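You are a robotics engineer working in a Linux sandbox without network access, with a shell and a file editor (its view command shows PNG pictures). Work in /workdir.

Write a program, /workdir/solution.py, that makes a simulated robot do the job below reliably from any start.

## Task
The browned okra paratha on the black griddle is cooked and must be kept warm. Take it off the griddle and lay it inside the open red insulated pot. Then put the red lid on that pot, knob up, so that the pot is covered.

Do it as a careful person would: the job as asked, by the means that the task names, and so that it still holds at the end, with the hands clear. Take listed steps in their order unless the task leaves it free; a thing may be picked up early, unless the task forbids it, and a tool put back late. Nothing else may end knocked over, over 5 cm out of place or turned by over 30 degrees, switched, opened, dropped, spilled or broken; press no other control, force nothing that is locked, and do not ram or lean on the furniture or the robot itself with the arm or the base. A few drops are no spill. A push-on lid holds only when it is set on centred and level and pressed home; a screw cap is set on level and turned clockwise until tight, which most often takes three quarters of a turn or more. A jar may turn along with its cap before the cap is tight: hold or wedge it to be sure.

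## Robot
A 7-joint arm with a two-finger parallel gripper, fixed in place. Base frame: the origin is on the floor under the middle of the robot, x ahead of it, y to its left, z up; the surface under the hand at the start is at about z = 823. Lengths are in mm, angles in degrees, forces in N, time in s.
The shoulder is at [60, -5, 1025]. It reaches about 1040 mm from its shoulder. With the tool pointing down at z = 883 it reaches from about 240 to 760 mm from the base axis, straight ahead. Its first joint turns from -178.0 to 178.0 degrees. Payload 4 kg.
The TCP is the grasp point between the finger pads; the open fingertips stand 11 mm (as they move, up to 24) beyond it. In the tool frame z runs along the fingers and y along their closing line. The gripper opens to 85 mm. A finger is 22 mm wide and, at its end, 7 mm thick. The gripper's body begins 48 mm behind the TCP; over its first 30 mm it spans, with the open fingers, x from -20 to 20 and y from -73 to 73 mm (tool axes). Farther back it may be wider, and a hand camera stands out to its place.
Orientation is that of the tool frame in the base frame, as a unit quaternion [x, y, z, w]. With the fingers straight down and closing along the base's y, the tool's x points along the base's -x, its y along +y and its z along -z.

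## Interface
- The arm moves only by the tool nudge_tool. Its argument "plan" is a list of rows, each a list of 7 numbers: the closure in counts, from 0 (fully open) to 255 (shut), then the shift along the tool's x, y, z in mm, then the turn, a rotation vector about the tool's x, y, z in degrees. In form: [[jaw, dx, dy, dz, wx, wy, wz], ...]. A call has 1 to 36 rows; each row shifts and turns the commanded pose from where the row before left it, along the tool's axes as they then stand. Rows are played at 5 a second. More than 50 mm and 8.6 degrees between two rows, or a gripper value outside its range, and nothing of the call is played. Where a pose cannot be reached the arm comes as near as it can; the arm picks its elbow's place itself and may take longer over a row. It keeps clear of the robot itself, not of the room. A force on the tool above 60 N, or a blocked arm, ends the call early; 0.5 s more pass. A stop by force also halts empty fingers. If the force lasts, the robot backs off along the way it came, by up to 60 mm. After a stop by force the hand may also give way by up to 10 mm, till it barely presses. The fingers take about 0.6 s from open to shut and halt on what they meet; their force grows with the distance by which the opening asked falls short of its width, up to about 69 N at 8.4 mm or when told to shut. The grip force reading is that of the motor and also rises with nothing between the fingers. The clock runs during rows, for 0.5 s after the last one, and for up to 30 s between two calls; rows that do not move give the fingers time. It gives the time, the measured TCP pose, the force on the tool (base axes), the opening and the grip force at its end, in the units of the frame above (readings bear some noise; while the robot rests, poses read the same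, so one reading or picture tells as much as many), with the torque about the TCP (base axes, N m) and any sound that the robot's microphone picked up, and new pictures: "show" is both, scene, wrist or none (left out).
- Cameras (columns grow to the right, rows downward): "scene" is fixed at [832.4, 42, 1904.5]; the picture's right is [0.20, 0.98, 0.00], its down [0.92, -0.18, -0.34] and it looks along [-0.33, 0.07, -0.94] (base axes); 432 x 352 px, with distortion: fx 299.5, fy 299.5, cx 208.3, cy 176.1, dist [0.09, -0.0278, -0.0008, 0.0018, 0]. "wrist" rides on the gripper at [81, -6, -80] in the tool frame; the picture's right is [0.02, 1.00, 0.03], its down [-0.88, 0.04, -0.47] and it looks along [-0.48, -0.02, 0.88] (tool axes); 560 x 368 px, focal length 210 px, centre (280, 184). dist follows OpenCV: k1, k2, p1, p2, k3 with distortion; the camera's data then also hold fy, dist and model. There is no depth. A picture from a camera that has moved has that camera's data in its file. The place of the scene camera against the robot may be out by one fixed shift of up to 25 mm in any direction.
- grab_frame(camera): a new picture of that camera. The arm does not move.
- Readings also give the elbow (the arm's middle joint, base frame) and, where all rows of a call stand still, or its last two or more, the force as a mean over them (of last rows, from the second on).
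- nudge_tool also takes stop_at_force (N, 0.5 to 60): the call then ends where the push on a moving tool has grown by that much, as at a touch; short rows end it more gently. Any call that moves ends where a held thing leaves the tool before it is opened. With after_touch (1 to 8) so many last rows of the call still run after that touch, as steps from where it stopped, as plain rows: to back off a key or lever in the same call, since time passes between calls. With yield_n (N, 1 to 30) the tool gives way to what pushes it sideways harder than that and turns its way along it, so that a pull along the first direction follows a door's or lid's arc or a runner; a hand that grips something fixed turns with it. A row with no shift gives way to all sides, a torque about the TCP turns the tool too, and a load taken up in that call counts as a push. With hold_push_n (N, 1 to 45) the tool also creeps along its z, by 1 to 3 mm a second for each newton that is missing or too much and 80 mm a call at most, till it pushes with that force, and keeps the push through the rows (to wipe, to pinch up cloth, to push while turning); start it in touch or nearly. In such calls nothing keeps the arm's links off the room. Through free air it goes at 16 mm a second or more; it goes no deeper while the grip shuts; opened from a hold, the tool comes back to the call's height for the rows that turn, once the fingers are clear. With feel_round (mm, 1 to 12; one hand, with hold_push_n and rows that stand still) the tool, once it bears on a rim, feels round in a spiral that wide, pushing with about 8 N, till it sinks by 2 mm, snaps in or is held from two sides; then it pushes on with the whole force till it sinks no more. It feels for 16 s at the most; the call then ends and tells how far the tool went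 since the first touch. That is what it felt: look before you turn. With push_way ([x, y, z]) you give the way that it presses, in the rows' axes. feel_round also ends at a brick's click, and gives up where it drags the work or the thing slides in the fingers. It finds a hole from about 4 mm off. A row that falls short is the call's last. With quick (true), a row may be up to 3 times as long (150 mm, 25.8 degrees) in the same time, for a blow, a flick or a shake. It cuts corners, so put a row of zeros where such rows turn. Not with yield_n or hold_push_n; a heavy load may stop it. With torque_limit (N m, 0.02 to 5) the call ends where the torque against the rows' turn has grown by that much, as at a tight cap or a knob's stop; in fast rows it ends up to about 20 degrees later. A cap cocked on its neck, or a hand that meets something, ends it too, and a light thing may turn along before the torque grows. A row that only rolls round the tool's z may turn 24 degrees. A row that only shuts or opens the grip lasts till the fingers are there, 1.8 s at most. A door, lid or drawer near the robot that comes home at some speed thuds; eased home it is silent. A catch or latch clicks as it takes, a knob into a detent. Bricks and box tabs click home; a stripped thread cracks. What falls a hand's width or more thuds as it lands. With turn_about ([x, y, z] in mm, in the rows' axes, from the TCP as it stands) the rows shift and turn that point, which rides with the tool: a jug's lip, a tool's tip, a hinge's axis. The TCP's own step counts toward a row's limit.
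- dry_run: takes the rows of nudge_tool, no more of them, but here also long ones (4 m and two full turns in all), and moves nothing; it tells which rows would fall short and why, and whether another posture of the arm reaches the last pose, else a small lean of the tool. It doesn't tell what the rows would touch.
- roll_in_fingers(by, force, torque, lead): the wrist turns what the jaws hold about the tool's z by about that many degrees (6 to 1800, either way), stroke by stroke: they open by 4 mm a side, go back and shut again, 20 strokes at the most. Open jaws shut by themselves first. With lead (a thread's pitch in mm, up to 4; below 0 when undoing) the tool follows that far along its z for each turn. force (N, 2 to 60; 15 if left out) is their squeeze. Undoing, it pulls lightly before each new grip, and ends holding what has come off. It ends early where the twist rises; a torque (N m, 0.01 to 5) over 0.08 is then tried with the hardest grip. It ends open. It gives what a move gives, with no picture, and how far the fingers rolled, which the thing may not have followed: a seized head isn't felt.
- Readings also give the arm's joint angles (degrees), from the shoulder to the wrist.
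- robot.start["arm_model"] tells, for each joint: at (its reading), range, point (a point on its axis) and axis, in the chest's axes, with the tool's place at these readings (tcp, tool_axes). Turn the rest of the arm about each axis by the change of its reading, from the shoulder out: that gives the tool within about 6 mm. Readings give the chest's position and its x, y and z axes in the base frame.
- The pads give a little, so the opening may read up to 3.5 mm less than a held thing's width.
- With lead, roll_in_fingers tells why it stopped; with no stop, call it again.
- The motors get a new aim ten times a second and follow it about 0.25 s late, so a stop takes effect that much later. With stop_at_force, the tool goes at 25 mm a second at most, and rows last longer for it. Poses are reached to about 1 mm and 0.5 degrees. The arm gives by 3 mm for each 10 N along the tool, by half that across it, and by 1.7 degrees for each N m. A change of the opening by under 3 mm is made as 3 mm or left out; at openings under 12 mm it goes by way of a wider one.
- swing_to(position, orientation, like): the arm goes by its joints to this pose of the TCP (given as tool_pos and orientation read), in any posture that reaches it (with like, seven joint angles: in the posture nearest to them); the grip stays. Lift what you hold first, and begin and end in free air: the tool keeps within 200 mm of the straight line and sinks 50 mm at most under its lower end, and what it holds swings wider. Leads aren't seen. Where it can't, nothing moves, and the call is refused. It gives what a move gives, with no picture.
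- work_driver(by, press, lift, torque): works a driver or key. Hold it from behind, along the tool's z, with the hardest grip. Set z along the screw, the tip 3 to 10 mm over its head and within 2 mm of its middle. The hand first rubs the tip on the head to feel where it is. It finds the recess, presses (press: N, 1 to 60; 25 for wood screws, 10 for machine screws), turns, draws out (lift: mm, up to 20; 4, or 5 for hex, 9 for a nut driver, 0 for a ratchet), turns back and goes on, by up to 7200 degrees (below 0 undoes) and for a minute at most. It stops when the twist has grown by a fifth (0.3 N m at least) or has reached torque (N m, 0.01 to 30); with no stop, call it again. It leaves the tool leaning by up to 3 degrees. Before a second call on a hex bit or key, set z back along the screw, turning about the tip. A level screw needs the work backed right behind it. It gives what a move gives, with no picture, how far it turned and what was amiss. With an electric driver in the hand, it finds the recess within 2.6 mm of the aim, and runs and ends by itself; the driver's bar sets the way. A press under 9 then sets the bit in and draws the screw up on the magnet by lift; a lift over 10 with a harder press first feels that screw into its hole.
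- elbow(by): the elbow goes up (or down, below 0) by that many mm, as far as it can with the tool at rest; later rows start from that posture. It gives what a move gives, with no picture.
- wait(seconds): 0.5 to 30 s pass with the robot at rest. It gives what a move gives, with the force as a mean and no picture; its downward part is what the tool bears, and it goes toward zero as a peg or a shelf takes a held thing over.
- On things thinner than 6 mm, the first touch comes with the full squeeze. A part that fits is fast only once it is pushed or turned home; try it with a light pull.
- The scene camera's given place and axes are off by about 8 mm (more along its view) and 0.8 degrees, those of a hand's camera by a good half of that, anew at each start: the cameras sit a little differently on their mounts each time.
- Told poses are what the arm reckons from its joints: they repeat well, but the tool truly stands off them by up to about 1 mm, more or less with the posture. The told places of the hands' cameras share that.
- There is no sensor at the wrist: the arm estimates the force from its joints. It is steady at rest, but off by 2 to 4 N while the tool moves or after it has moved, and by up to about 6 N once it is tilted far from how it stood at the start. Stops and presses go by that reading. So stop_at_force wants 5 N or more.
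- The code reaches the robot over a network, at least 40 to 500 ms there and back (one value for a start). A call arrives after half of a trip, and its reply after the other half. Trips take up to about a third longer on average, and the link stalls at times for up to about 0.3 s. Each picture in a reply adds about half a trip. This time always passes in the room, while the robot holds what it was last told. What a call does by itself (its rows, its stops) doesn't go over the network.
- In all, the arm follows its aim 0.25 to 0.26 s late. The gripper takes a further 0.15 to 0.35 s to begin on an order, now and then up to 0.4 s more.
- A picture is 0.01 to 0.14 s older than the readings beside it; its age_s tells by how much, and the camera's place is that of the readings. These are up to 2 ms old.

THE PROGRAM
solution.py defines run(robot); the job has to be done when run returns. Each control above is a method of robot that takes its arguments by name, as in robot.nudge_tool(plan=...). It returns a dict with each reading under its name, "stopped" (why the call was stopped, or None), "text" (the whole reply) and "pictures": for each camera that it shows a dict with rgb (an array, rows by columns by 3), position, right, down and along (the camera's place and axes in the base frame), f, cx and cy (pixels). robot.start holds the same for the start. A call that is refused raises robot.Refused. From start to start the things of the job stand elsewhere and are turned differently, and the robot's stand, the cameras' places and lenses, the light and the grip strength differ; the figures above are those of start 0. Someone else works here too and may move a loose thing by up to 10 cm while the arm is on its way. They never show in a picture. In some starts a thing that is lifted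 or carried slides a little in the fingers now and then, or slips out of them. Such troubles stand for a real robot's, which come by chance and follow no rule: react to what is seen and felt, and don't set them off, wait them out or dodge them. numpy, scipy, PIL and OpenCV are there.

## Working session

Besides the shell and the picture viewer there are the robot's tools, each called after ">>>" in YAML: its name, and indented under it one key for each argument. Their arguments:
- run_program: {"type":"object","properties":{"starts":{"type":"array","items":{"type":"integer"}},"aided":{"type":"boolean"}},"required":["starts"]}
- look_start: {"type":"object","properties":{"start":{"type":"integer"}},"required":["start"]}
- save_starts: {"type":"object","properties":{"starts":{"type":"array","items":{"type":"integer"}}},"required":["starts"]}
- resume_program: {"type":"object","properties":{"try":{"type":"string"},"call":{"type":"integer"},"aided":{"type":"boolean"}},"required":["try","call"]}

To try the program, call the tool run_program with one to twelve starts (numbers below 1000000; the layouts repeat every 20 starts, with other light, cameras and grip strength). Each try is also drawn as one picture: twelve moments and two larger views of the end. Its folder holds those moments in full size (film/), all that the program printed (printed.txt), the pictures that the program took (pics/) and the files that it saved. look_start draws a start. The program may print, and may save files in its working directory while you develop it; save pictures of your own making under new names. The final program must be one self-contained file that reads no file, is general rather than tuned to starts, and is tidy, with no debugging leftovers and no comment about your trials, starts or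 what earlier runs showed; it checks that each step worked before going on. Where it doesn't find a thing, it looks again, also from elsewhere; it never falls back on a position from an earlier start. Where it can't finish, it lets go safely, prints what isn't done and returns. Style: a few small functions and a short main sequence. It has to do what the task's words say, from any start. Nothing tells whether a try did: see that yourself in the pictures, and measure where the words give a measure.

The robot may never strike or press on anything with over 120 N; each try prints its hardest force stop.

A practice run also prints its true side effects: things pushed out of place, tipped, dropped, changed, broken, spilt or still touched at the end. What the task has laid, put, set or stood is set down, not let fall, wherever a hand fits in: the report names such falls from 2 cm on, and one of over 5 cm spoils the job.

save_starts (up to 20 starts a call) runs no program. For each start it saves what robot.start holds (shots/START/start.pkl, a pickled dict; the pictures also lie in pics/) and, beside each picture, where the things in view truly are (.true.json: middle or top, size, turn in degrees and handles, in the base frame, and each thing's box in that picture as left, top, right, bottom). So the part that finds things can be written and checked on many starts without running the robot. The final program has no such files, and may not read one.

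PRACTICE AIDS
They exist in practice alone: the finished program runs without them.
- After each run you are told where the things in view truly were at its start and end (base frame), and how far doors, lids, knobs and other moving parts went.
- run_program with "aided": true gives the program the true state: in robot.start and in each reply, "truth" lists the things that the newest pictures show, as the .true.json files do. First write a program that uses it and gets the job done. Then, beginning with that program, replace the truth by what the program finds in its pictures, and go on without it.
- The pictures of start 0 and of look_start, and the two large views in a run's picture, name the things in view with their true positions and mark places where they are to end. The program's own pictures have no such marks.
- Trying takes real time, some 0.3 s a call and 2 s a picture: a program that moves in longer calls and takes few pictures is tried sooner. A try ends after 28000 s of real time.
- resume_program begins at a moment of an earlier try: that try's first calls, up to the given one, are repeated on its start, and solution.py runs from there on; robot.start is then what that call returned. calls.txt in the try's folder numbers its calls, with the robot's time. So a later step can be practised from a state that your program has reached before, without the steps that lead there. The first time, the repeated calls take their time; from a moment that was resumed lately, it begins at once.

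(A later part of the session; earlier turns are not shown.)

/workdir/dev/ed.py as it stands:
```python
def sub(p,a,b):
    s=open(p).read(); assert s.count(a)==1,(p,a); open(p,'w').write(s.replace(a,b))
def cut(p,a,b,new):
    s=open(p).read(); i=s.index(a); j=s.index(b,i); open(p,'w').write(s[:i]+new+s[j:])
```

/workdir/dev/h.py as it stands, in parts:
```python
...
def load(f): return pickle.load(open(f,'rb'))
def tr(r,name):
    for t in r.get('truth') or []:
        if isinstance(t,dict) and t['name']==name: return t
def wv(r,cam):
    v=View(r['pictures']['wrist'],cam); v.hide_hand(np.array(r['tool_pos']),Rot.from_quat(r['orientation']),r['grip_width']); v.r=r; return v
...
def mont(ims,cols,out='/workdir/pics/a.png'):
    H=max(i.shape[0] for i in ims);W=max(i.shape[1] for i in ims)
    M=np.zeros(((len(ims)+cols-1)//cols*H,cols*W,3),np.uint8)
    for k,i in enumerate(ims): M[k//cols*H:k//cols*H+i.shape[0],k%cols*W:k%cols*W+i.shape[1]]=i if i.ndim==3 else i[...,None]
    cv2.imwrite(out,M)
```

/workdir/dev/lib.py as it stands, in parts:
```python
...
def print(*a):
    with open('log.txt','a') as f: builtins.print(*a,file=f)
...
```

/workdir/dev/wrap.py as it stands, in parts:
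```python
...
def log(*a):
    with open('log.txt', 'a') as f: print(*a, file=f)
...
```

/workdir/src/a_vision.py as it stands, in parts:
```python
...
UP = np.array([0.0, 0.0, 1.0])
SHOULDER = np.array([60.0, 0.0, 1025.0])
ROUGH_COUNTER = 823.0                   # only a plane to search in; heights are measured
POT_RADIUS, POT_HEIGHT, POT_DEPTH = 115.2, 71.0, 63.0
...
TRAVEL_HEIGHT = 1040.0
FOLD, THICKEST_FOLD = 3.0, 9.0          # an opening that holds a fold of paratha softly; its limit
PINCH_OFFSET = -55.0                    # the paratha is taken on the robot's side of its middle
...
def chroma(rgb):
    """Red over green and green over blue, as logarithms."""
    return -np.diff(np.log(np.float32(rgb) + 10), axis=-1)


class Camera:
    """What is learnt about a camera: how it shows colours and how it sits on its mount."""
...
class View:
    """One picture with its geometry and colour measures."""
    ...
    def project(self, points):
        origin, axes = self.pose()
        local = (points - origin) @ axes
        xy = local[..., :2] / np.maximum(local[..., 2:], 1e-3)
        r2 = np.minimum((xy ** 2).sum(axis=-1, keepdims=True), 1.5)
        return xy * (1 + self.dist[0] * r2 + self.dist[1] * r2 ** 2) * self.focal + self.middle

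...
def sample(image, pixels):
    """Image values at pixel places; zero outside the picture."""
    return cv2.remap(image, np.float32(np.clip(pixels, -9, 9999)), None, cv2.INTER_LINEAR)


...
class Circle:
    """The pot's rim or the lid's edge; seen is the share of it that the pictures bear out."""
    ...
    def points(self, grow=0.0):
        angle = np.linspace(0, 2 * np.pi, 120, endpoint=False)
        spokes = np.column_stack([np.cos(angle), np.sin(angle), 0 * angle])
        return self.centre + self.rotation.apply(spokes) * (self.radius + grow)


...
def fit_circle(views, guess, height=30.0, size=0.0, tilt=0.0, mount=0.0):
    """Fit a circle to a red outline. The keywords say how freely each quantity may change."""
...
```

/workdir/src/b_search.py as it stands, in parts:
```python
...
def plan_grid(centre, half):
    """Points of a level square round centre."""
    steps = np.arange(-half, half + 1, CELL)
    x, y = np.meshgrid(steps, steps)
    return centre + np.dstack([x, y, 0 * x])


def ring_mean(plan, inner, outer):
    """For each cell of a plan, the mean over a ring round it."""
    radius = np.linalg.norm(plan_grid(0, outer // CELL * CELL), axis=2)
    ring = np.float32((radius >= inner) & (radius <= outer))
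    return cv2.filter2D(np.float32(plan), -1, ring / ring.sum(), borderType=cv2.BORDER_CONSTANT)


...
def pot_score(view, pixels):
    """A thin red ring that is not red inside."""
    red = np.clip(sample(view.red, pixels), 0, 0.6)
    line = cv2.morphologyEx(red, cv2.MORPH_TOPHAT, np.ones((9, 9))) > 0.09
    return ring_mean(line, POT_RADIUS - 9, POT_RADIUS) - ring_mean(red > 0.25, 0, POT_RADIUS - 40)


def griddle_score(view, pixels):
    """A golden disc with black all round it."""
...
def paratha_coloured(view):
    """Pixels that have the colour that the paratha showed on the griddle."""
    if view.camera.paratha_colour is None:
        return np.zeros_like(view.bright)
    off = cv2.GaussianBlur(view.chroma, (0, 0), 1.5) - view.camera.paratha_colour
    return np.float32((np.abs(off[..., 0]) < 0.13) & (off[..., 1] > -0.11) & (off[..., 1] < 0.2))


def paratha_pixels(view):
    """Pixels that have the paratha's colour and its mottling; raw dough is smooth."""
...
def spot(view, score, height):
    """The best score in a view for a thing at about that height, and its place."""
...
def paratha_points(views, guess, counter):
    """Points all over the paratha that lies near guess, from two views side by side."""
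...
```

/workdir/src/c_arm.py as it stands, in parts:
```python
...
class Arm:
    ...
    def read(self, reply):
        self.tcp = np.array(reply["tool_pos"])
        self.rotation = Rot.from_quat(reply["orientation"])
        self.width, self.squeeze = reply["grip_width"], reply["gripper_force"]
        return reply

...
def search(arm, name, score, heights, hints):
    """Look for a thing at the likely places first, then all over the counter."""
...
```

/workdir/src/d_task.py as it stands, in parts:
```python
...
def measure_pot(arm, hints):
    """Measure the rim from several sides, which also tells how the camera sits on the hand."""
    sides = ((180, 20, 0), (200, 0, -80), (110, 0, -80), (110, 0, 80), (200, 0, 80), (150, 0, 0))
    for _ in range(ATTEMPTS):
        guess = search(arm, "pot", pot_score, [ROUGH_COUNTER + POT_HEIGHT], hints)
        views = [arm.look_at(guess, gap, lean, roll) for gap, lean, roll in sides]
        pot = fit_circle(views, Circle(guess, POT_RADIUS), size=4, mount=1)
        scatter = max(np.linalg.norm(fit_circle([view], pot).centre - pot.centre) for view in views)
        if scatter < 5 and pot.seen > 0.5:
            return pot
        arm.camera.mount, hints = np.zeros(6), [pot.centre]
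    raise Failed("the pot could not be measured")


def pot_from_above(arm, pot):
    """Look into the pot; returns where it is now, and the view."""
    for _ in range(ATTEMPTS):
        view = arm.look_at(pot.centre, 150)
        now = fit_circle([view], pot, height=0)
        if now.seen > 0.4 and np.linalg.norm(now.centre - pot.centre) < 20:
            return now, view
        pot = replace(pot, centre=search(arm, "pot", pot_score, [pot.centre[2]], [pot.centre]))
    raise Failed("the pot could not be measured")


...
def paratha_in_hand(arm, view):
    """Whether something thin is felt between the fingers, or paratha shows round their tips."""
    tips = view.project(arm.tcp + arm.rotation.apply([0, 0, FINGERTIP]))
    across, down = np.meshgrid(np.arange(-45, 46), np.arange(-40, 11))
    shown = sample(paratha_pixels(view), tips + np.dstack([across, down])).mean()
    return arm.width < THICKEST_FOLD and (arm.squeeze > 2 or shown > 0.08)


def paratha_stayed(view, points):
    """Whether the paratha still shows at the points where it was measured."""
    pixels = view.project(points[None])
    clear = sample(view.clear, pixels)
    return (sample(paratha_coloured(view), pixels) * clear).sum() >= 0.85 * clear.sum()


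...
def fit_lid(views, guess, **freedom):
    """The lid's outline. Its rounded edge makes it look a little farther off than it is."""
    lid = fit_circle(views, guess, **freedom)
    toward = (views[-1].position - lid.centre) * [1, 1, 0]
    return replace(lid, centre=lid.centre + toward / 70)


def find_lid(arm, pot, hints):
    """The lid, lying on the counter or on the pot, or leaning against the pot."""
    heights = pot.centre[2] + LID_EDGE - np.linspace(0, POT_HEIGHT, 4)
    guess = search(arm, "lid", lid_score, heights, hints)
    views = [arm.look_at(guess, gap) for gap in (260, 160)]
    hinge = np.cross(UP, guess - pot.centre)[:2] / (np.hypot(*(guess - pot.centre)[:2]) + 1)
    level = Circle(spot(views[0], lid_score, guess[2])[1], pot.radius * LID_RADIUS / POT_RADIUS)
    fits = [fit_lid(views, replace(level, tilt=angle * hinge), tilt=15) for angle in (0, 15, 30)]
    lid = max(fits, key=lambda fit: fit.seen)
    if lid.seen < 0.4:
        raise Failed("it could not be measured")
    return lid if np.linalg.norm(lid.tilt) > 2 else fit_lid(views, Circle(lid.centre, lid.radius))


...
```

>>> run_program:
  starts: [160,161,162,163,164,165,166,167,168,169,141,181]
  aided: true

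```text
start 160: the program ran to its end; ended at 171 s after 86 calls; force stops 0; side effects: none; picture: runs/026_start160/film.png
truly, at the start (base frame, mm): okra paratha middle [911.0, 172.0, 955.0]; casserole top [334.0, 68.0, 831.0], turned 9.0 degrees; casserole lid middle [314.0, 431.0, 841.0], turned -72.0 degrees; insulated bread casserole middle [334.0, 68.0, 858.0], turned 9.0 degrees; steel turner middle [491.0, 351.0, 831.0], turned -88.0 degrees; right burner knob middle [741.0, 151.0, 897.0], turned to 0.0 degrees (shut 0.0, open 170.0); steel flour plate middle [631.0, -64.0, 843.0], turned -86.0 degrees
truly, at the end (base frame, mm): casserole lid middle [333.0, 68.0, 904.0], turned -111.0 degrees; insulated bread casserole middle [333.0, 68.0, 858.0], turned 6.0 degrees; steel turner middle [491.0, 351.0, 831.0], turned -88.0 degrees; steel flour plate middle [631.0, -64.0, 843.0], turned -86.0 degrees
truly, parts that move: right burner knob turns from 0 (shut) to 170 (open) degrees: 0 at the start, 0 to 0 on the way, 0 at the end; left burner knob turns from 0 (shut) to 170 (open) degrees: 0 at the start, 0 to 0 on the way, 0 at the end; lighter plunger slides from 0 (shut) to 14 (open) mm: -0 at the start, -0 to -0 on the way, -0 at the end
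Done: the paratha is in the pot and the lid is on.

start 161: the program ran to its end; ended at 52 s after 27 calls; force stops 0; side effects: none; picture: runs/026_start161/film.png
truly, at the start (base frame, mm): okra paratha middle [916.0, 148.0, 951.0]; casserole top [301.0, -13.0, 826.0], turned -91.0 degrees; casserole lid middle [334.0, 386.0, 837.0], turned 82.0 degrees; insulated bread casserole middle [301.0, -13.0, 854.0], turned -91.0 degrees; steel turner middle [518.0, 319.0, 826.0], turned -87.0 degrees
truly, at the end (base frame, mm): okra paratha middle [916.0, 148.0, 951.0]; casserole top [301.0, -13.0, 826.0], turned -91.0 degrees; casserole lid middle [334.0, 386.0, 837.0], turned 82.0 degrees; insulated bread casserole middle [301.0, -13.0, 854.0], turned -91.0 degrees
truly, parts that move: right burner knob turns from 0 (shut) to 170 (open) degrees: 0 at the start, 0 to 0 on the way, 0 at the end; left burner knob turns from 0 (shut) to 170 (open) degrees: 0 at the start, 0 to 0 on the way, 0 at the end; lighter plunger slides from 0 (shut) to 14 (open) mm: -0 at the start, -0 to -0 on the way, -0 at the end
Not done: the paratha is not in the pot and the pot is not covered (the pot was not found).

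start 162: the program ran to its end; ended at 118 s after 84 calls; force stops 0; side effects: none; picture: runs/026_start162/film.png
truly, at the start (base frame, mm): okra paratha middle [884.0, -154.0, 951.0]; casserole top [297.0, -327.0, 826.0], turned -117.0 degrees; casserole lid middle [304.0, 162.0, 837.0], turned -75.0 degrees; insulated bread casserole middle [297.0, -327.0, 854.0], turned -117.0 degrees; steel turner middle [479.0, 5.0, 826.0], turned -88.0 degrees; steel flour plate middle [586.0, -368.0, 839.0], turned -90.0 degrees; right burner knob middle [713.0, -162.0, 893.0], turned to 0.0 degrees (shut 0.0, open 170.0)
truly, at the end (base frame, mm): casserole lid middle [298.0, -326.0, 900.0], turned -157.0 degrees; steel flour plate middle [586.0, -368.0, 839.0], turned -90.0 degrees; steel turner middle [479.0, 5.0, 826.0], turned -88.0 degrees
truly, parts that move: right burner knob turns from 0 (shut) to 170 (open) degrees: 0 at the start, 0 to 0 on the way, 0 at the end; left burner knob turns from 0 (shut) to 170 (open) degrees: 0 at the start, 0 to 0 on the way, 0 at the end; lighter plunger slides from 0 (shut) to 14 (open) mm: -0 at the start, -0 to -0 on the way, -0 at the end
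Done: the paratha is in the pot and the lid is on.

start 163: the program ran to its end; ended at 142 s after 76 calls; force stops 0; side effects: none; picture: runs/026_start163/film.png
truly, at the start (base frame, mm): okra paratha middle [917.0, -50.0, 958.0]; casserole top [330.0, -80.0, 833.0], turned -63.0 degrees; casserole lid middle [273.0, 324.0, 844.0], turned -172.0 degrees; insulated bread casserole middle [330.0, -80.0, 861.0], turned -63.0 degrees; steel turner middle [523.0, 68.0, 833.0], turned -87.0 degrees
truly, at the end (base frame, mm): casserole lid middle [331.0, -80.0, 907.0], turned 126.0 degrees; steel turner middle [523.0, 68.0, 833.0], turned -87.0 degrees; steel flour plate middle [637.0, -287.0, 846.0], turned -85.0 degrees
truly, parts that move: right burner knob turns from 0 (shut) to 170 (open) degrees: 0 at the start, 0 to 0 on the way, 0 at the end; left burner knob turns from 0 (shut) to 170 (open) degrees: 0 at the start, 0 to 0 on the way, 0 at the end; lighter plunger slides from 0 (shut) to 14 (open) mm: -0 at the start, -0 to -0 on the way, -0 at the end
Done: the paratha is in the pot and the lid is on.

start 164: the program ran to its end; ended at 177 s after 94 calls; force stops 0; side effects: none; picture: runs/026_start164/film.png
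truly, at the start (base frame, mm): okra paratha middle [888.0, -147.0, 957.0]; casserole top [333.0, -289.0, 833.0], turned -14.0 degrees; casserole lid middle [313.0, 112.0, 843.0], turned -95.0 degrees; insulated bread casserole middle [333.0, -289.0, 860.0], turned -14.0 degrees; left burner knob middle [714.0, 171.0, 899.0], turned to 0.0 degrees (shut 0.0, open 170.0); steel turner middle [489.0, 29.0, 833.0], turned -86.0 degrees; lighter plunger middle [540.0, 369.0, 836.0], slid to -0.0 (shut 0.0, open 14.0); gas lighter middle [539.0, 477.0, 836.0], turned -90.0 degrees
truly, at the end (base frame, mm): casserole lid middle [333.0, -289.0, 906.0], turned -147.0 degrees; steel flour plate middle [592.0, -363.0, 845.0], turned -90.0 degrees; steel turner middle [489.0, 29.0, 833.0], turned -86.0 degrees; right burner knob middle [717.0, -157.0, 899.0], turned to 0.0 degrees (shut 0.0, open 170.0)
truly, parts that move: left burner knob turns from 0 (shut) to 170 (open) degrees: 0 at the start, 0 to 0 on the way, 0 at the end; lighter plunger slides from 0 (shut) to 14 (open) mm: -0 at the start, -0 to -0 on the way, -0 at the end; right burner knob turns from 0 (shut) to 170 (open) degrees: 0 at the start, 0 to 0 on the way, 0 at the end
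Lid: stopped in row 7: the held thing left the tool; the commanded pose is now the measured one
Done: the paratha is in the pot and the lid is on.

start 165: the program ran to its end; ended at 122 s after 77 calls; force stops 0; side effects: none; picture: runs/026_start165/film.png
truly, at the start (base frame, mm): okra paratha middle [443.0, -821.0, 948.0]; casserole top [77.0, -401.0, 823.0], turned -122.0 degrees; casserole lid middle [279.0, -194.0, 834.0], turned 116.0 degrees; insulated bread casserole middle [77.0, -401.0, 851.0], turned -122.0 degrees; steel turner middle [303.0, -411.0, 823.0], turned -138.0 degrees
truly, at the end (base frame, mm): casserole lid middle [76.0, -401.0, 897.0], turned 86.0 degrees; insulated bread casserole middle [77.0, -401.0, 851.0], turned -120.0 degrees; steel turner middle [303.0, -411.0, 823.0], turned -138.0 degrees; steel flour plate middle [88.0, -734.0, 836.0], turned -140.0 degrees; right burner knob middle [326.0, -697.0, 890.0], turned to 0.0 degrees (shut 0.0, open 170.0)
truly, parts that move: left burner knob turns from 0 (shut) to 170 (open) degrees: 0 at the start, 0 to 0 on the way, 0 at the end; right burner knob turns from 0 (shut) to 170 (open) degrees: 0 at the start, 0 to 0 on the way, 0 at the end; lighter plunger slides from 0 (shut) to 14 (open) mm: -0 at the start, -0 to -0 on the way, -0 at the end
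Done: the paratha is in the pot and the lid is on.

start 166: the program ran to its end; ended at 132 s after 74 calls; force stops 0; side effects: none; picture: runs/026_start166/film.png
truly, at the start (base frame, mm): okra paratha middle [887.0, -194.0, 954.0]; casserole top [285.0, -261.0, 829.0], turned 178.0 degrees; casserole lid middle [273.0, 88.0, 840.0], turned -90.0 degrees; insulated bread casserole middle [285.0, -261.0, 857.0], turned 178.0 degrees; steel turner middle [520.0, -49.0, 829.0], turned -138.0 degrees; steel flour plate middle [586.0, -403.0, 842.0], turned -91.0 degrees
truly, at the end (base frame, mm): casserole lid middle [285.0, -261.0, 903.0], turned -161.0 degrees; insulated bread casserole middle [285.0, -261.0, 857.0], turned 178.0 degrees; steel turner middle [520.0, -49.0, 829.0], turned -138.0 degrees; steel flour plate middle [586.0, -403.0, 842.0], turned -91.0 degrees
truly, parts that move: right burner knob turns from 0 (shut) to 170 (open) degrees: 0 at the start, 0 to 0 on the way, 0 at the end; left burner knob turns from 0 (shut) to 170 (open) degrees: 0 at the start, 0 to 0 on the way, 0 at the end; lighter plunger slides from 0 (shut) to 14 (open) mm: -0 at the start, -0 to -0 on the way, -0 at the end
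Done: the paratha is in the pot and the lid is on.

start 167: the program ran to its end; ended at 184 s after 126 calls; force stops 0; side effects: none; picture: runs/026_start167/film.png
truly, at the start (base frame, mm): okra paratha middle [891.0, -124.0, 950.0]; casserole top [289.0, -175.0, 826.0], turned 107.0 degrees; casserole lid middle [272.0, 344.0, 836.0], turned -94.0 degrees; insulated bread casserole middle [289.0, -175.0, 853.0], turned 107.0 degrees; steel turner middle [479.0, 14.0, 826.0], turned -85.0 degrees; right burner knob middle [720.0, -141.0, 893.0], turned to 0.0 degrees (shut 0.0, open 170.0); steel flour plate middle [605.0, -353.0, 839.0], turned -87.0 degrees
truly, at the end (base frame, mm): casserole lid middle [289.0, -176.0, 899.0], turned 178.0 degrees; insulated bread casserole middle [289.0, -175.0, 853.0], turned 107.0 degrees; steel turner middle [479.0, 14.0, 826.0], turned -85.0 degrees; steel flour plate middle [605.0, -353.0, 839.0], turned -87.0 degrees
truly, parts that move: right burner knob turns from 0 (shut) to 170 (open) degrees: 0 at the start, 0 to 0 on the way, 0 at the end; left burner knob turns from 0 (shut) to 170 (open) degrees: 0 at the start, 0 to 0 on the way, 0 at the end; lighter plunger slides from 0 (shut) to 14 (open) mm: -0 at the start, -0 to -0 on the way, -0 at the end
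Paratha: stopped in row 6: the held thing left the tool; the commanded pose is now the measured one
Paratha: it is not in the fingers
Paratha: it did not come up
Done: the paratha is in the pot and the lid is on.

start 168: the program ran to its end; ended at 59 s after 27 calls; force stops 0; side effects: none; picture: runs/026_start168/film.png
truly, at the start (base frame, mm): okra paratha middle [899.0, -147.0, 944.0]; casserole top [285.0, -339.0, 819.0], turned -84.0 degrees; casserole lid middle [291.0, -13.0, 829.0], turned -84.0 degrees; insulated bread casserole middle [285.0, -339.0, 847.0], turned -84.0 degrees; steel turner middle [501.0, 26.0, 819.0], turned -87.0 degrees; right burner knob middle [728.0, -156.0, 886.0], turned to 0.0 degrees (shut 0.0, open 170.0); steel flour plate middle [603.0, -363.0, 832.0], turned -90.0 degrees
truly, at the end (base frame, mm): okra paratha middle [899.0, -147.0, 944.0]; casserole top [285.0, -339.0, 819.0], turned -84.0 degrees; casserole lid middle [291.0, -13.0, 829.0], turned -84.0 degrees; insulated bread casserole middle [285.0, -339.0, 847.0], turned -84.0 degrees
truly, parts that move: right burner knob turns from 0 (shut) to 170 (open) degrees: 0 at the start, 0 to 0 on the way, 0 at the end; left burner knob turns from 0 (shut) to 170 (open) degrees: 0 at the start, 0 to 0 on the way, 0 at the end; lighter plunger slides from 0 (shut) to 14 (open) mm: -0 at the start, -0 to -0 on the way, -0 at the end
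Not done: the paratha is not in the pot and the pot is not covered (the pot was not found).

start 169: the program ran to its end; ended at 124 s after 80 calls; force stops 0; side effects: none; picture: runs/026_start169/film.png
truly, at the start (base frame, mm): okra paratha middle [920.0, -98.0, 962.0]; casserole top [339.0, -253.0, 837.0], turned -2.0 degrees; casserole lid middle [295.0, 259.0, 848.0], turned -162.0 degrees; insulated bread casserole middle [339.0, -253.0, 865.0], turned -2.0 degrees; lighter plunger middle [564.0, 412.0, 840.0], slid to -0.0 (shut 0.0, open 14.0); steel turner middle [532.0, 93.0, 837.0], turned -87.0 degrees; left burner knob middle [742.0, 217.0, 904.0], turned to 0.0 degrees (shut 0.0, open 170.0); gas lighter middle [561.0, 520.0, 840.0], turned -89.0 degrees
truly, at the end (base frame, mm): casserole lid middle [338.0, -253.0, 911.0], turned 113.0 degrees; steel flour plate middle [628.0, -319.0, 850.0], turned -89.0 degrees; steel turner middle [532.0, 93.0, 837.0], turned -87.0 degrees
truly, parts that move: lighter plunger slides from 0 (shut) to 14 (open) mm: -0 at the start, -0 to -0 on the way, -0 at the end; left burner knob turns from 0 (shut) to 170 (open) degrees: 0 at the start, 0 to 0 on the way, 0 at the end; right burner knob turns from 0 (shut) to 170 (open) degrees: 0 at the start, 0 to 0 on the way, 0 at the end
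Done: the paratha is in the pot and the lid is on.

start 141: the program ran to its end; ended at 109 s after 72 calls; force stops 0; side effects: none; picture: runs/026_start141/film.png
truly, at the start (base frame, mm): okra paratha middle [916.0, 148.0, 951.0]; casserole top [301.0, -13.0, 826.0], turned -91.0 degrees; casserole lid middle [334.0, 386.0, 837.0], turned 82.0 degrees; insulated bread casserole middle [301.0, -13.0, 854.0], turned -91.0 degrees; steel turner middle [518.0, 319.0, 826.0], turned -87.0 degrees
truly, at the end (base frame, mm): casserole lid middle [301.0, -14.0, 900.0], turned 24.0 degrees; insulated bread casserole middle [301.0, -13.0, 854.0], turned -91.0 degrees; steel flour plate middle [617.0, -63.0, 839.0], turned -91.0 degrees; steel turner middle [518.0, 319.0, 826.0], turned -87.0 degrees
truly, parts that move: right burner knob turns from 0 (shut) to 170 (open) degrees: 0 at the start, 0 to 0 on the way, 0 at the end; left burner knob turns from 0 (shut) to 170 (open) degrees: 0 at the start, 0 to 0 on the way, 0 at the end; lighter plunger slides from 0 (shut) to 14 (open) mm: -0 at the start, -0 to -0 on the way, -0 at the end
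Done: the paratha is in the pot and the lid is on.

start 181: the program ran to its end; ended at 114 s after 72 calls; force stops 0; side effects: none; picture: runs/026_start181/film.png
truly, at the start (base frame, mm): okra paratha middle [916.0, 148.0, 951.0]; casserole top [301.0, -13.0, 826.0], turned -91.0 degrees; casserole lid middle [334.0, 386.0, 837.0], turned 82.0 degrees; insulated bread casserole middle [301.0, -13.0, 854.0], turned -91.0 degrees
truly, at the end (base frame, mm): casserole lid middle [301.0, -12.0, 900.0], turned 24.0 degrees; steel flour plate middle [617.0, -63.0, 839.0], turned -91.0 degrees; steel turner middle [518.0, 319.0, 826.0], turned -87.0 degrees
truly, parts that move: right burner knob turns from 0 (shut) to 170 (open) degrees: 0 at the start, 0 to 0 on the way, 0 at the end; left burner knob turns from 0 (shut) to 170 (open) degrees: 0 at the start, 0 to 0 on the way, 0 at the end; lighter plunger slides from 0 (shut) to 14 (open) mm: -0 at the start, -0 to -0 on the way, -0 at the end
Done: the paratha is in the pot and the lid is on.
```

```bash
cd /workdir && for s in 161 168; do grep 'spot' runs/026_start$s/log.txt | head -7 | cut -c10-70; done; for d in runs/026_* runs/019_* runs/017_*; do grep 'spot pot_score' $d/log.txt | sed -n 2p | cut -c21-25; done | tr -d '\n'; echo; python3 - <<'E'
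exec(open('/workdir/dev/h.py').read())
ims=[]
for s in (161,168):
    d=f'runs/026_start{s}'; fs=sorted(glob.glob(d+'/r*.pkl')); r0=load(fs[0]); cam=Camera(r0['pictures']['wrist'])
    v=wv(load(fs[1]),cam); print(s,np.round(cam.cast,2).tolist(),np.round(Camera(v.r['pictures']['wrist']).cast,2).tolist())
    ims+=[r0['pictures']['wrist']['rgb'][...,::-1],v.r['pictures']['wrist']['rgb'][...,::-1],np.uint8(np.clip(v.red*300+60,0,255))]
mont(ims,3)
E
```

```text
 pot_score 0.98 [328. -26. 894.]
 griddle_score 0.99 [928. 130. 953.]
 lid_score 0.66 [352. 366. 832.]
 pot_score 0.47 [300.  -6. 894.]
 pot_score 0.43 [312. -14. 894.]
 pot_score 0.47 [304. -10. 894.]
 pot_score 0.45 [292.  10. 894.]
 pot_score 0.95 [ 332. -334.  894.]
 griddle_score 0.95 [ 936. -146.  953.]
 lid_score 0.59 [340.  -6. 832.]
 pot_score 0.39 [ 276. -334.  894.]
 pot_score 0.51 [ 296. -330.  894.]
 pot_score 0.51 [ 284. -306.  894.]
 pot_score 0.14 [560.   2. 894.]
0.98 0.93 0.47 0.82 0.97 0.94 0.60 0.86 0.85 0.39 0.79 0.70 0.91 0.96 0.99 0.99 0.79 0.77 0.54 0.81 0.96 0.95 0.83 0.97 0.91 0.98 0.61 0.98 0.92 0.70 0.98 0.72 0.60 0.91 
161 [0.18000000715255737, 0.05999999865889549] [0.1599999964237213, 0.05999999865889549]
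168 [0.14000000059604645, 0.03999999910593033] [0.11999999731779099, 0.029999999329447746]
```

View /workdir/pics/a.png

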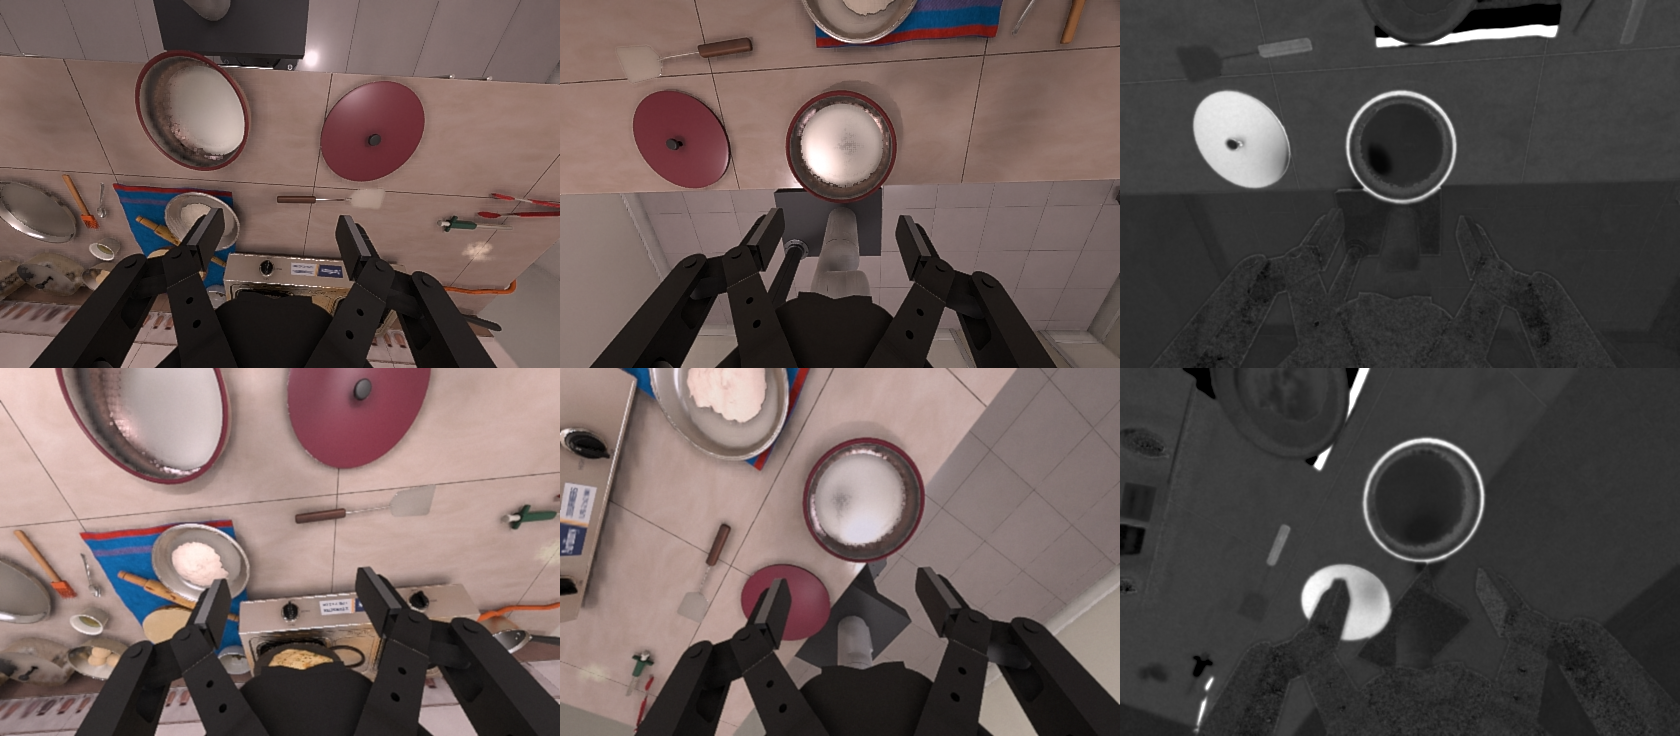

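```bash
cd /workdir && python3 - <<'E'
exec(open('/workdir/dev/h.py').read())
import re
np.set_printoptions(precision=2)
R=sorted(glob.glob('runs/01[6789]_*')+glob.glob('runs/02[56]_*'))
best=[];false=[]
for d in R:
    L=open(d+'/log.txt').read().split('\n'); fs=sorted(glob.glob(d+'/r*.pkl')); r0=load(fs[0]); cam=Camera(r0['pictures']['wrist'])
    v=wv(load(fs[1]),cam); P=np.array(tr(r0,'insulated bread casserole')['centre'])
    s=[];f=0
    for h in range(-40,31,10):
        g=plan_grid(np.r_[P[:2],894+h],600); sc=pot_score(v,v.project(g)); s.append(sc.max()); f=max(f,sc[np.linalg.norm((g-P)[...,:2],axis=2)>40].max())
    if d[-3:] in('161','168'): print(d,np.array(s),P[2]+33-894)
    best.append((max(s),np.argmax(s)*10-40)); false.append(f)
best=np.array(best); print('pot best',np.sort(best[:,0])[:6],'h',best[:,1].min(),best[:,1].max(),'false',max(false))
S={}
for d in R:
    L=open(d+'/log.txt').read().split('\n'); cur=[]; w=85
    for i,l in enumerate(L[4:],4):
        m=re.search(r' w (\S+)',l)
        if m: w=float(m[1])
        m=re.search(r'spot (\w+) (\S+)',l)
        if m: cur.append((float(m[2]),m[1]))
        elif '## search' in l and cur: S.setdefault('search '+cur[-1][1],[]).append((max(cur)[0],d[5:]));cur=[]
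        else: cur=[]
        if 'spot griddle' in l and 'find_paratha' in L[i+1]: S.setdefault('griddle near',[]).append((float(m[2]),d[5:]))
        m=re.search(r'## (measure_pot|pot_from_above|find_lid|grasp_lid).*seen(\S+)',l)
        if m: S.setdefault(m[1],[]).append((float(m[2]),d[5:]))
        m=re.search(r'## fit_lid.*seen(\S+)',l)
        if m and w<30: S.setdefault('held',[]).append((float(m[1]),d[5:]))
        if m and w>80 and 'is_seated' in L[i+1]: S.setdefault('final',[]).append((float(m[1]),d[5:]))
for k,v in S.items(): v.sort(); print(k,len(v),v[:3],'med',v[len(v)//2][0])
E
```

```text
runs/026_start161 [0.5  0.77 0.97 0.77 0.48 0.36 0.3  0.27] -7.0
runs/026_start168 [0.62 0.9  0.89 0.56 0.39 0.32 0.27 0.23] -14.0
pot best [0.88 0.89 0.89 0.9  0.9  0.9 ] h -30.0 10.0 false 0.2838542Traceback (most recent call last):
  File "<stdin>", line 22, in <module>
ValueError: could not convert string to float: '(np.float32(0.9244792),'
```

```bash
cd /workdir && python3 dev/summ.py 026 | grep -v FAILED | sed "s/ fz[-0-9.]*//g; s/knob [^ ]*/k/g; s/'//g" | cut -c1-230; python3 -c "
import cv2;i=cv2.imread('pics/a.png');cv2.imwrite('pics/a.png',cv2.resize(i,None,fx=.6,fy=.6,interpolation=cv2.INTER_AREA))"; awk '/paratha_stayed/{f=1} f' runs/026_start167/log.txt | sed 's/ j \[[^]]*\]//; s/<lid.*//' | cut -c1-120 | sed -n '2,7p'
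```

```text
start141 pinch 2.2/13.5 held:True(1.4, 12.7) held:True(1.4, 12.4) inpot:True [4 6 2] top+23 k twists 0
start160 pinch 3.2/3.5 held:True(3.2, 3.6) held:True(3.2, 3.3) inpot:True [2 4 3] top+21 k twists 3
start161 
     
     twists 0
start162 pinch 1.9/9.1 held:True(1.9, 8.7) held:True(1.9, 9.1) inpot:True [-2 -6  2] top+10 k twists 6
start163 pinch 2.3/5.2 held:True(2.3, 5.0) held:True(2.3, 6.0) inpot:True [ 4 -2  2] top+17 k twists 2
start164 pinch 2.4/7.9 held:True(2.4, 7.0) held:True(1.9, 6.5) inpot:True [-1 -6  3] top+12 k 
     k twists 2
start165 pinch 2.1/8.6 held:True(2.1, 7.5) held:True(2.1, 8.1) inpot:True [-4 -4  2] top+11 k twists 2
start166 pinch 2.0/8.3 held:True(2.0, 8.2) held:True(2.0, 7.6) inpot:True [-1 -6  2] top+14 k twists 0
start167 pinch 1.9/5.4 
     held:True(3.2, 0.1) held:False(3.2, 0.0) 
     inpot:False [602  53 124] top+129 held:False(2.4, 0.1) pinch 3.2/2.4 held:False(3.2, 2.0) 
     held:False(3.2, 2.0) inpot:False [599 131 128] top+143 held:False(2.4, 0.2) pinch 2.7/4.0 held:True(2.7, 3.0) held:True(2.7, 3.2) inpot:True [ 28 -13   8] top+48 k twists 0
start168 
     
     twists 0
start169 pinch 3.2/5.1 held:True(3.2, 5.3) held:True(2.9, 3.8) inpot:True [-28   7   5] top+38 k twists 1
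start181 pinch 3.5/3.9 held:True(3.1, 3.1) held:True(3.1, 3.4) inpot:True [3 4 4] top+20 k twists 0
25 nudge 36 {'stop_at_force': 6} t 40.0 p [828.9, -112.1, 970.8] f [0.5, -0.3, 1.1] w 55.1 0.6 stopped in row 17: the fo
26 nudge 5  t 43.0 p [829.3, -112.9, 975.4] f [0.3, -1.4, 5.1] w 1.9 5.4  
27 nudge 6  t 44.8 p [846.8, -114.3, 1027.1] f [0.9, -0.1, -2.3] w 3.2 0.1 stopped in row 6: the held thing left the too
  ## pick_paratha FAILED stopped in row 6: the held thing left the tool; the commanded pose is now the measured one
28 pic  <tha [ 891 -122  950] t955.0 y> 
  ## paratha_in_hand  True
```

View /workdir/pics/a.png

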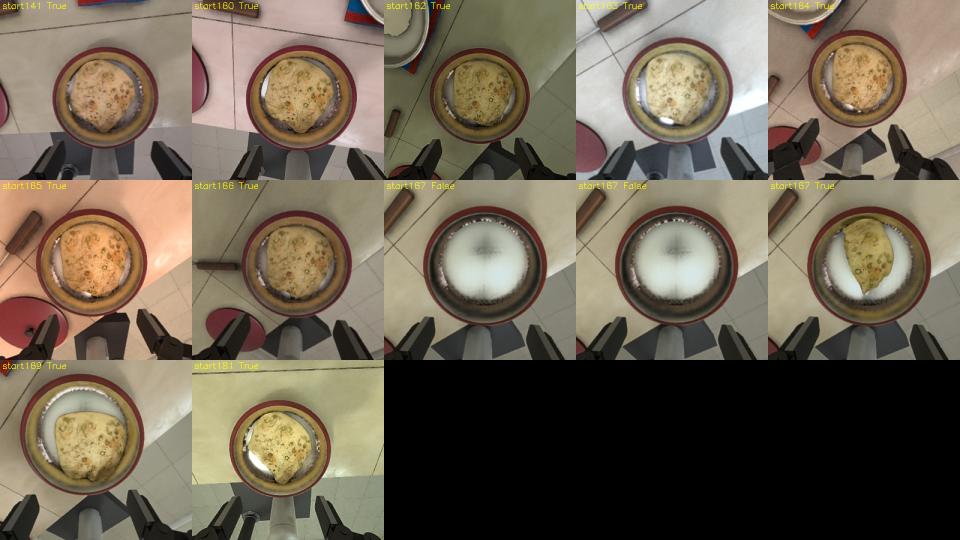

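```bash
cd /workdir && python3 - <<'E'
exec(open('dev/ed.py').read())
p='src/d_task.py'
sub(p,'''[ROUGH_COUNTER + POT_HEIGHT], hints)''','''heights, hints)''')
sub(p,'''    sides = ((180''','''    heights = ROUGH_COUNTER + POT_HEIGHT + np.arange(-40, 41, 10)
    sides = ((180''')
sub(p,'''        pot = replace(pot, centre=search(arm, "pot", pot_score, [pot.centre[2]], [pot.centre]))
''','''        found = search(arm, "pot", pot_score, pot.centre[2] + np.arange(-20, 11, 10), [pot.centre])
        pot = replace(pot, centre=np.r_[found[:2], pot.centre[2]])
''')
sub(p,'arm.squeeze > 2 or','arm.squeeze > 0.7 or')
sub('src/a_vision.py','FOLD, THICKEST_FOLD = 3.0,','FOLD, THICKEST_FOLD = 2.8,')
E
cat > dev/marg.py <<'E'
exec(open('/workdir/dev/h.py').read())
import re
R=sorted(sum((glob.glob(f'runs/{r}_*') for r in sys.argv[1:]),[]))
S={}
def add(k,v,d): S.setdefault(k,[]).append((round(float(v),2),d[5:8]+'/'+d[14:]))
for d in R:
    L=open(d+'/log.txt').read().split('\n'); cur=[]; w=85; pics=[]; cam=Camera(load(d+'/r000.pkl')['pictures']['wrist'])
    V=lambda k: wv(load(d+'/r%03d.pkl'%pics[k]),cam)
    for l in L[1:4]: m=re.search(r'spot (\w+) (\S+)',l); add('scene '+m[1],m[2],d)
    for i,l in enumerate(L[4:],4):
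        if ' pic ' in l: pics.append(int(l.split()[0]))
        m=re.search(r' w (\S+)',l)
        if m: w=float(m[1])
        m=re.search(r'spot (\w+) (\S+)',l)
        if m: cur.append((float(m[2]),m[1]))
        elif '## search' in l and cur: add('search '+cur[-1][1],max(cur)[0],d);cur=[]
        else: cur=[]
        if 'spot griddle' in l and 'find_paratha' in L[i+1]:
            add('griddle near',m[2],d); g=np.array(re.search(r'\[(.*)\]',l)[1].split(),float); vs=[V(-2),V(-1)]
            cam.paratha_colour=np.median(sample(vs[0].chroma,vs[0].project(plan_grid(g,48))),axis=(0,1))
            pts=paratha_points(vs,g,g[2]-130); add('area',len(pts)*16,d); add('paratha_score',spot(V(-3),paratha_score,g[2]-65)[0],d); first=True
        if 'paratha_stayed' in l and first:
            first=False; v=V(-1); px=v.project(pts[None]); c=sample(v.clear,px); add('stayed',(sample(paratha_coloured(v),px)*c).sum()/c.sum(),d)
        if 'paratha_in_pot  True' in l:
            v=V(-1); m=re.search(r'\[(.*?)\] r(\S+)',L[i-1]); pot=fit_circle([v],Circle(np.array(m[1].split(),float),float(m[2]))); P=paratha_pixels(v)
            add('floor',sample(P,v.project(plan_grid(pot.centre-POT_DEPTH*UP,56))).mean(),d); add('-rim',-sample(P,v.project(pot.points(-2)[None])).sum(),d)
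        m=re.search(r'## (measure_pot|pot_from_above|find_lid|grasp_lid).*seen(\S+)',l)
        if m: add(m[1],m[2],d)
        m=re.search(r'## fit_lid.*seen(\S+)',l)
        if m and w<30: add('held',m[1],d)
        if m and w>80 and 'is_seated' in L[i+1]: add('final',m[1],d)
for k,v in S.items(): v.sort(); print(k,len(v),*['%s@%s'%x for x in v[:3]],'med',v[len(v)//2][0])
E
python3 dev/marg.py 017 018 019 025 026
```

```text
scene pot_score 53 0.58@025/142 0.58@025/144 0.66@026/162 med 0.97
scene griddle_score 53 0.82@017/108 0.95@026/168 0.96@019/140 med 0.98
scene lid_score 53 0.48@026/169 0.59@026/168 0.6@019/134 med 0.84
search pot_score 60 0.14@026/161 0.17@026/168 0.58@019/136 med 0.93
measure_pot 51 0.8@019/130 0.8@019/137 0.84@017/103 med 0.9
search griddle_score 51 0.79@019/133 0.94@017/109 0.95@019/139 med 0.98
griddle near 51 0.79@019/133 0.93@017/109 0.94@019/139 med 0.98
area 51 24656.0@017/102 26016.0@019/136 26576.0@026/162 med 29360.0
paratha_score 51 0.99@017/102 0.99@026/160 0.99@026/167 med 1.0
pot_from_above 80 0.62@018/116 0.63@018/116 0.64@018/116 med 0.88
floor 47 0.62@026/167 0.7@025/144 0.71@018/114 med 0.97
-rim 47 -0.0@017/100 -0.0@017/101 -0.0@017/102 med -0.0
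search lid_score 75 0.72@019/139 0.74@019/135 0.8@019/140 med 0.9
find_lid 75 0.83@025/119 0.84@018/115 0.85@017/107 med 0.93
grasp_lid 70 0.37@018/112 0.38@019/140 0.39@019/132 med 0.5
held 398 0.29@025/146 0.32@025/142 0.32@025/146 med 0.53
final 46 0.78@019/133 0.8@026/164 0.82@017/102 med 0.84
stayed 41 0.9@026/167 0.93@018/113 0.93@019/130 med 0.95
search paratha_score 23 0.6@018/117 0.66@018/117 0.68@018/117 med 0.92
```

```bash
cd /workdir && sed -i 's/>= 0.85 \* clear.sum()/>= 0.75 * clear.sum()/' src/d_task.py && cat > dev/gm.py <<'E'
exec(open('/workdir/dev/h.py').read())
import re
np.set_printoptions(precision=2)
R=sorted(sum((glob.glob(f'runs/{r}_*') for r in sys.argv[1:]),[]));o=[];names=[];ims={}
for d in R:
    L=open(d+'/log.txt').read().split('\n'); cam=Camera(load(d+'/r000.pkl')['pictures']['wrist'])
    for i,l in enumerate(L[4:],4):
        if 'spot griddle' in l and 'find_paratha' in L[i+1]:
            v=wv(load(d+'/r%03d.pkl'%int(L[i-1].split()[0])),cam); g=np.array(re.search(r'\[(.*)\]',l)[1].split(),float)
            G=plan_grid(g,600); px=v.project(G); r=np.linalg.norm(G-g,axis=2); b=sample(v.bright,px)/np.median(v.bright); c=sample(v.clear,px)>0
            ring=(r>102)&(r<120)&c; disc=r<70; ch=sample(v.chroma,px)
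            o.append([np.percentile(b[ring],75),np.percentile(sample(v.red,px)[ring],25),np.percentile(b[disc],25),np.percentile(sample(v.warm,px)[disc],25),*np.median(ch[disc],axis=0),*cam.cast,griddle_score(v,px)[r>100].max()]); names.append(d[14:]); ims[d[14:]]=v.r['pictures']['wrist']['rgb'][...,::-1]
o=np.array(o)
for k,n in enumerate('blackbright blackred discbright warm r y castr casty false'.split()):
    j=o[:,k].argsort(); print(n,*['%.2f@%s'%(o[i,k],names[i]) for i in np.r_[j[:3],j[len(j)//2],j[-3:]]])
E
python3 dev/gm.py 017 018 019 025 026
```

```text
blackbright 0.28@113 0.29@141 0.29@141 0.33@167 0.39@109 0.39@132 0.40@115
blackred -0.11@139 -0.10@160 -0.09@110 -0.03@138 0.01@146 0.02@166 0.03@162
discbright 1.03@105 1.07@143 1.08@160 1.23@133 1.42@101 1.42@112 1.43@138
warm 0.10@133 0.15@109 0.15@139 0.25@169 0.32@138 0.32@105 0.37@136
r 0.03@109 0.04@139 0.04@135 0.11@144 0.16@141 0.16@141 0.16@141
y 0.13@133 0.20@130 0.20@117 0.29@100 0.38@167 0.39@160 0.41@136
castr -0.03@132 -0.01@163 -0.01@104 0.08@141 0.17@119 0.17@119 0.20@165
casty 0.00@110 0.01@163 0.03@112 0.13@130 0.23@119 0.23@119 0.24@162
false 0.12@139 0.15@133 0.17@130 0.26@163 0.31@160 0.31@181 0.32@100
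```

```bash
cd /workdir && python3 - <<'E'
exec(open('/workdir/dev/h.py').read())
import re
ims=[]
for d in ('runs/019_start133','runs/019_start136'):
    L=open(d+'/log.txt').read().split('\n')
    n=[int(L[i-1].split()[0]) for i,l in enumerate(L) if i>4 and 'spot griddle' in l][-1]
    m=[int(L[i-1].split()[0]) for i,l in enumerate(L) if 'measure_pot' in l][-1]
    for k in (0,m,n):
        p=load(d+'/r%03d.pkl'%k)['pictures']['wrist']; print(np.round(np.float64(Camera(p).cast),2).tolist(),end=' '); ims.append(cv2.resize(p['rgb'][...,::-1],None,fx=.75,fy=.75,interpolation=cv2.INTER_AREA))
mont(ims,3)
E
```

```text
[0.14, 0.18] [0.12, 0.1] [0.13, 0.09] [0.04, 0.09] [0.05, 0.12] [0.05, 0.17] 
```

View /workdir/pics/a.png

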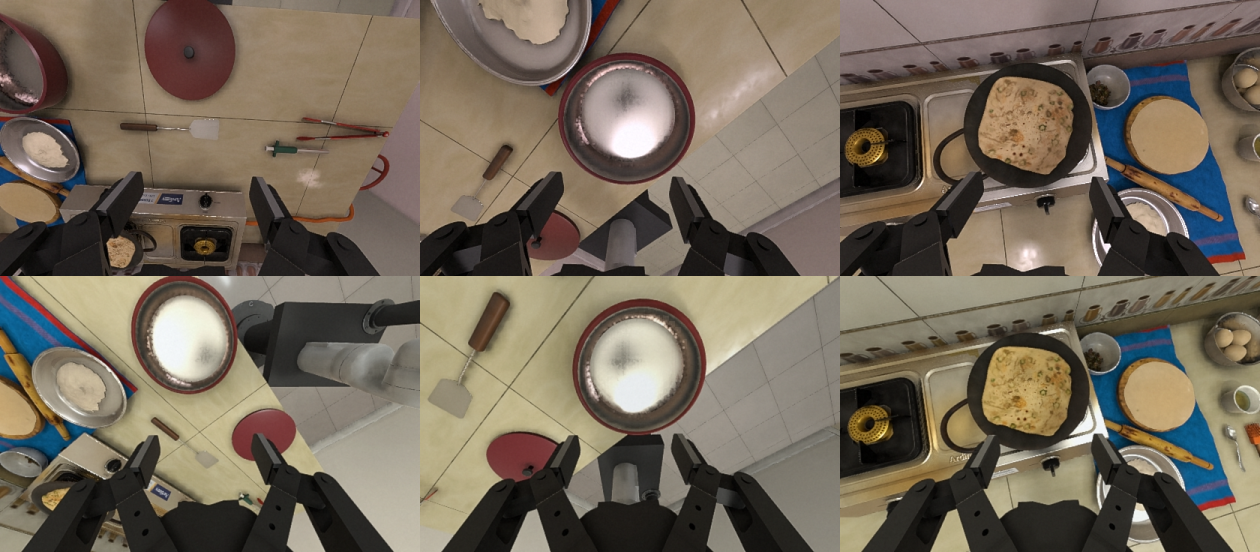

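```bash
cd /workdir && python3 - <<'E'
exec(open('/workdir/dev/h.py').read())
import re
np.set_printoptions(precision=3)
R=sorted(glob.glob('runs/01[789]_*')+glob.glob('runs/02[56]_*'))
def gs(t):
    def f(view,pixels):
        bright = sample(view.bright, pixels) / np.median(view.bright)
        golden = (sample(view.warm, pixels) > t) & (bright > 0.6)
        clear = sample(view.clear, pixels) > 0
        black = (bright < 0.6) & (sample(view.red, pixels) > -0.25) & clear
        return (ring_mean(golden, 0, 76) * ring_mean(black, 102, 120)/ np.maximum(ring_mean(clear, 102, 120), 0.7))
    return f
T=(0.1,0.05,0.0); true=[];false=[];est=[];sc=[]
for d in R:
    L=open(d+'/log.txt').read().split('\n'); r0=load(d+'/r000.pkl'); cam=Camera(r0['pictures']['wrist']); P=np.array(tr(r0,'okra paratha')['centre'])
    ns=[int(L[i-1].split()[0]) for i,l in enumerate(L) if i>4 and 'spot griddle' in l]
    if not ns: continue
    G=plan_grid(np.r_[500,-150,P[2]],860); r=np.linalg.norm(G-P,axis=2); ok=np.linalg.norm((G-SHOULDER)[...,:2],axis=2)<1000
    vs=[wv(load(f),cam) for f in (d+'/r%03d.pkl'%ns[0],sorted(glob.glob(d+'/r*.pkl'))[1])]; p=r0['pictures']['scene']; vs.append(View(p,Camera(p)))
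    S=[[gs(t)(v,v.project(G))*ok for v in vs] for t in T]
    true.append([[s[0][r<70].max(),s[2][r<70].max()] for s in S]); false.append([[x[r>120].max() for x in s] for s in S])
    c=np.median(sample(vs[0].chroma,vs[0].project(plan_grid(P,48))),axis=(0,1))+cam.cast
    rgb=cv2.GaussianBlur(np.float32(r0['pictures']['wrist']['rgb']),(0,0),2); b=rgb.mean(2); ch=chroma(rgb)
    est.append([c-cam.cast,c-np.median(ch[b<np.percentile(b,25)],axis=0),c-Camera(vs[0].r['pictures']['wrist']).cast,c])
print('true min\n',np.min(true,axis=0),'\nfalse max\n',np.max(false,axis=0)); est=np.array(est); print(np.c_[est.mean(0),est.std(0),est.min(0)])
E
```

```text
true min
 [[0.781 0.835]
 [0.936 0.837]
 [0.936 0.837]] 
false max
 [[0.341 0.214 0.387]
 [0.399 0.357 0.465]
 [0.412 0.455 0.477]]
[[0.101 0.283 0.032 0.054 0.026 0.121]
 [0.129 0.351 0.027 0.049 0.068 0.245]
 [0.106 0.285 0.022 0.044 0.049 0.202]
 [0.188 0.406 0.053 0.078 0.072 0.254]]
```

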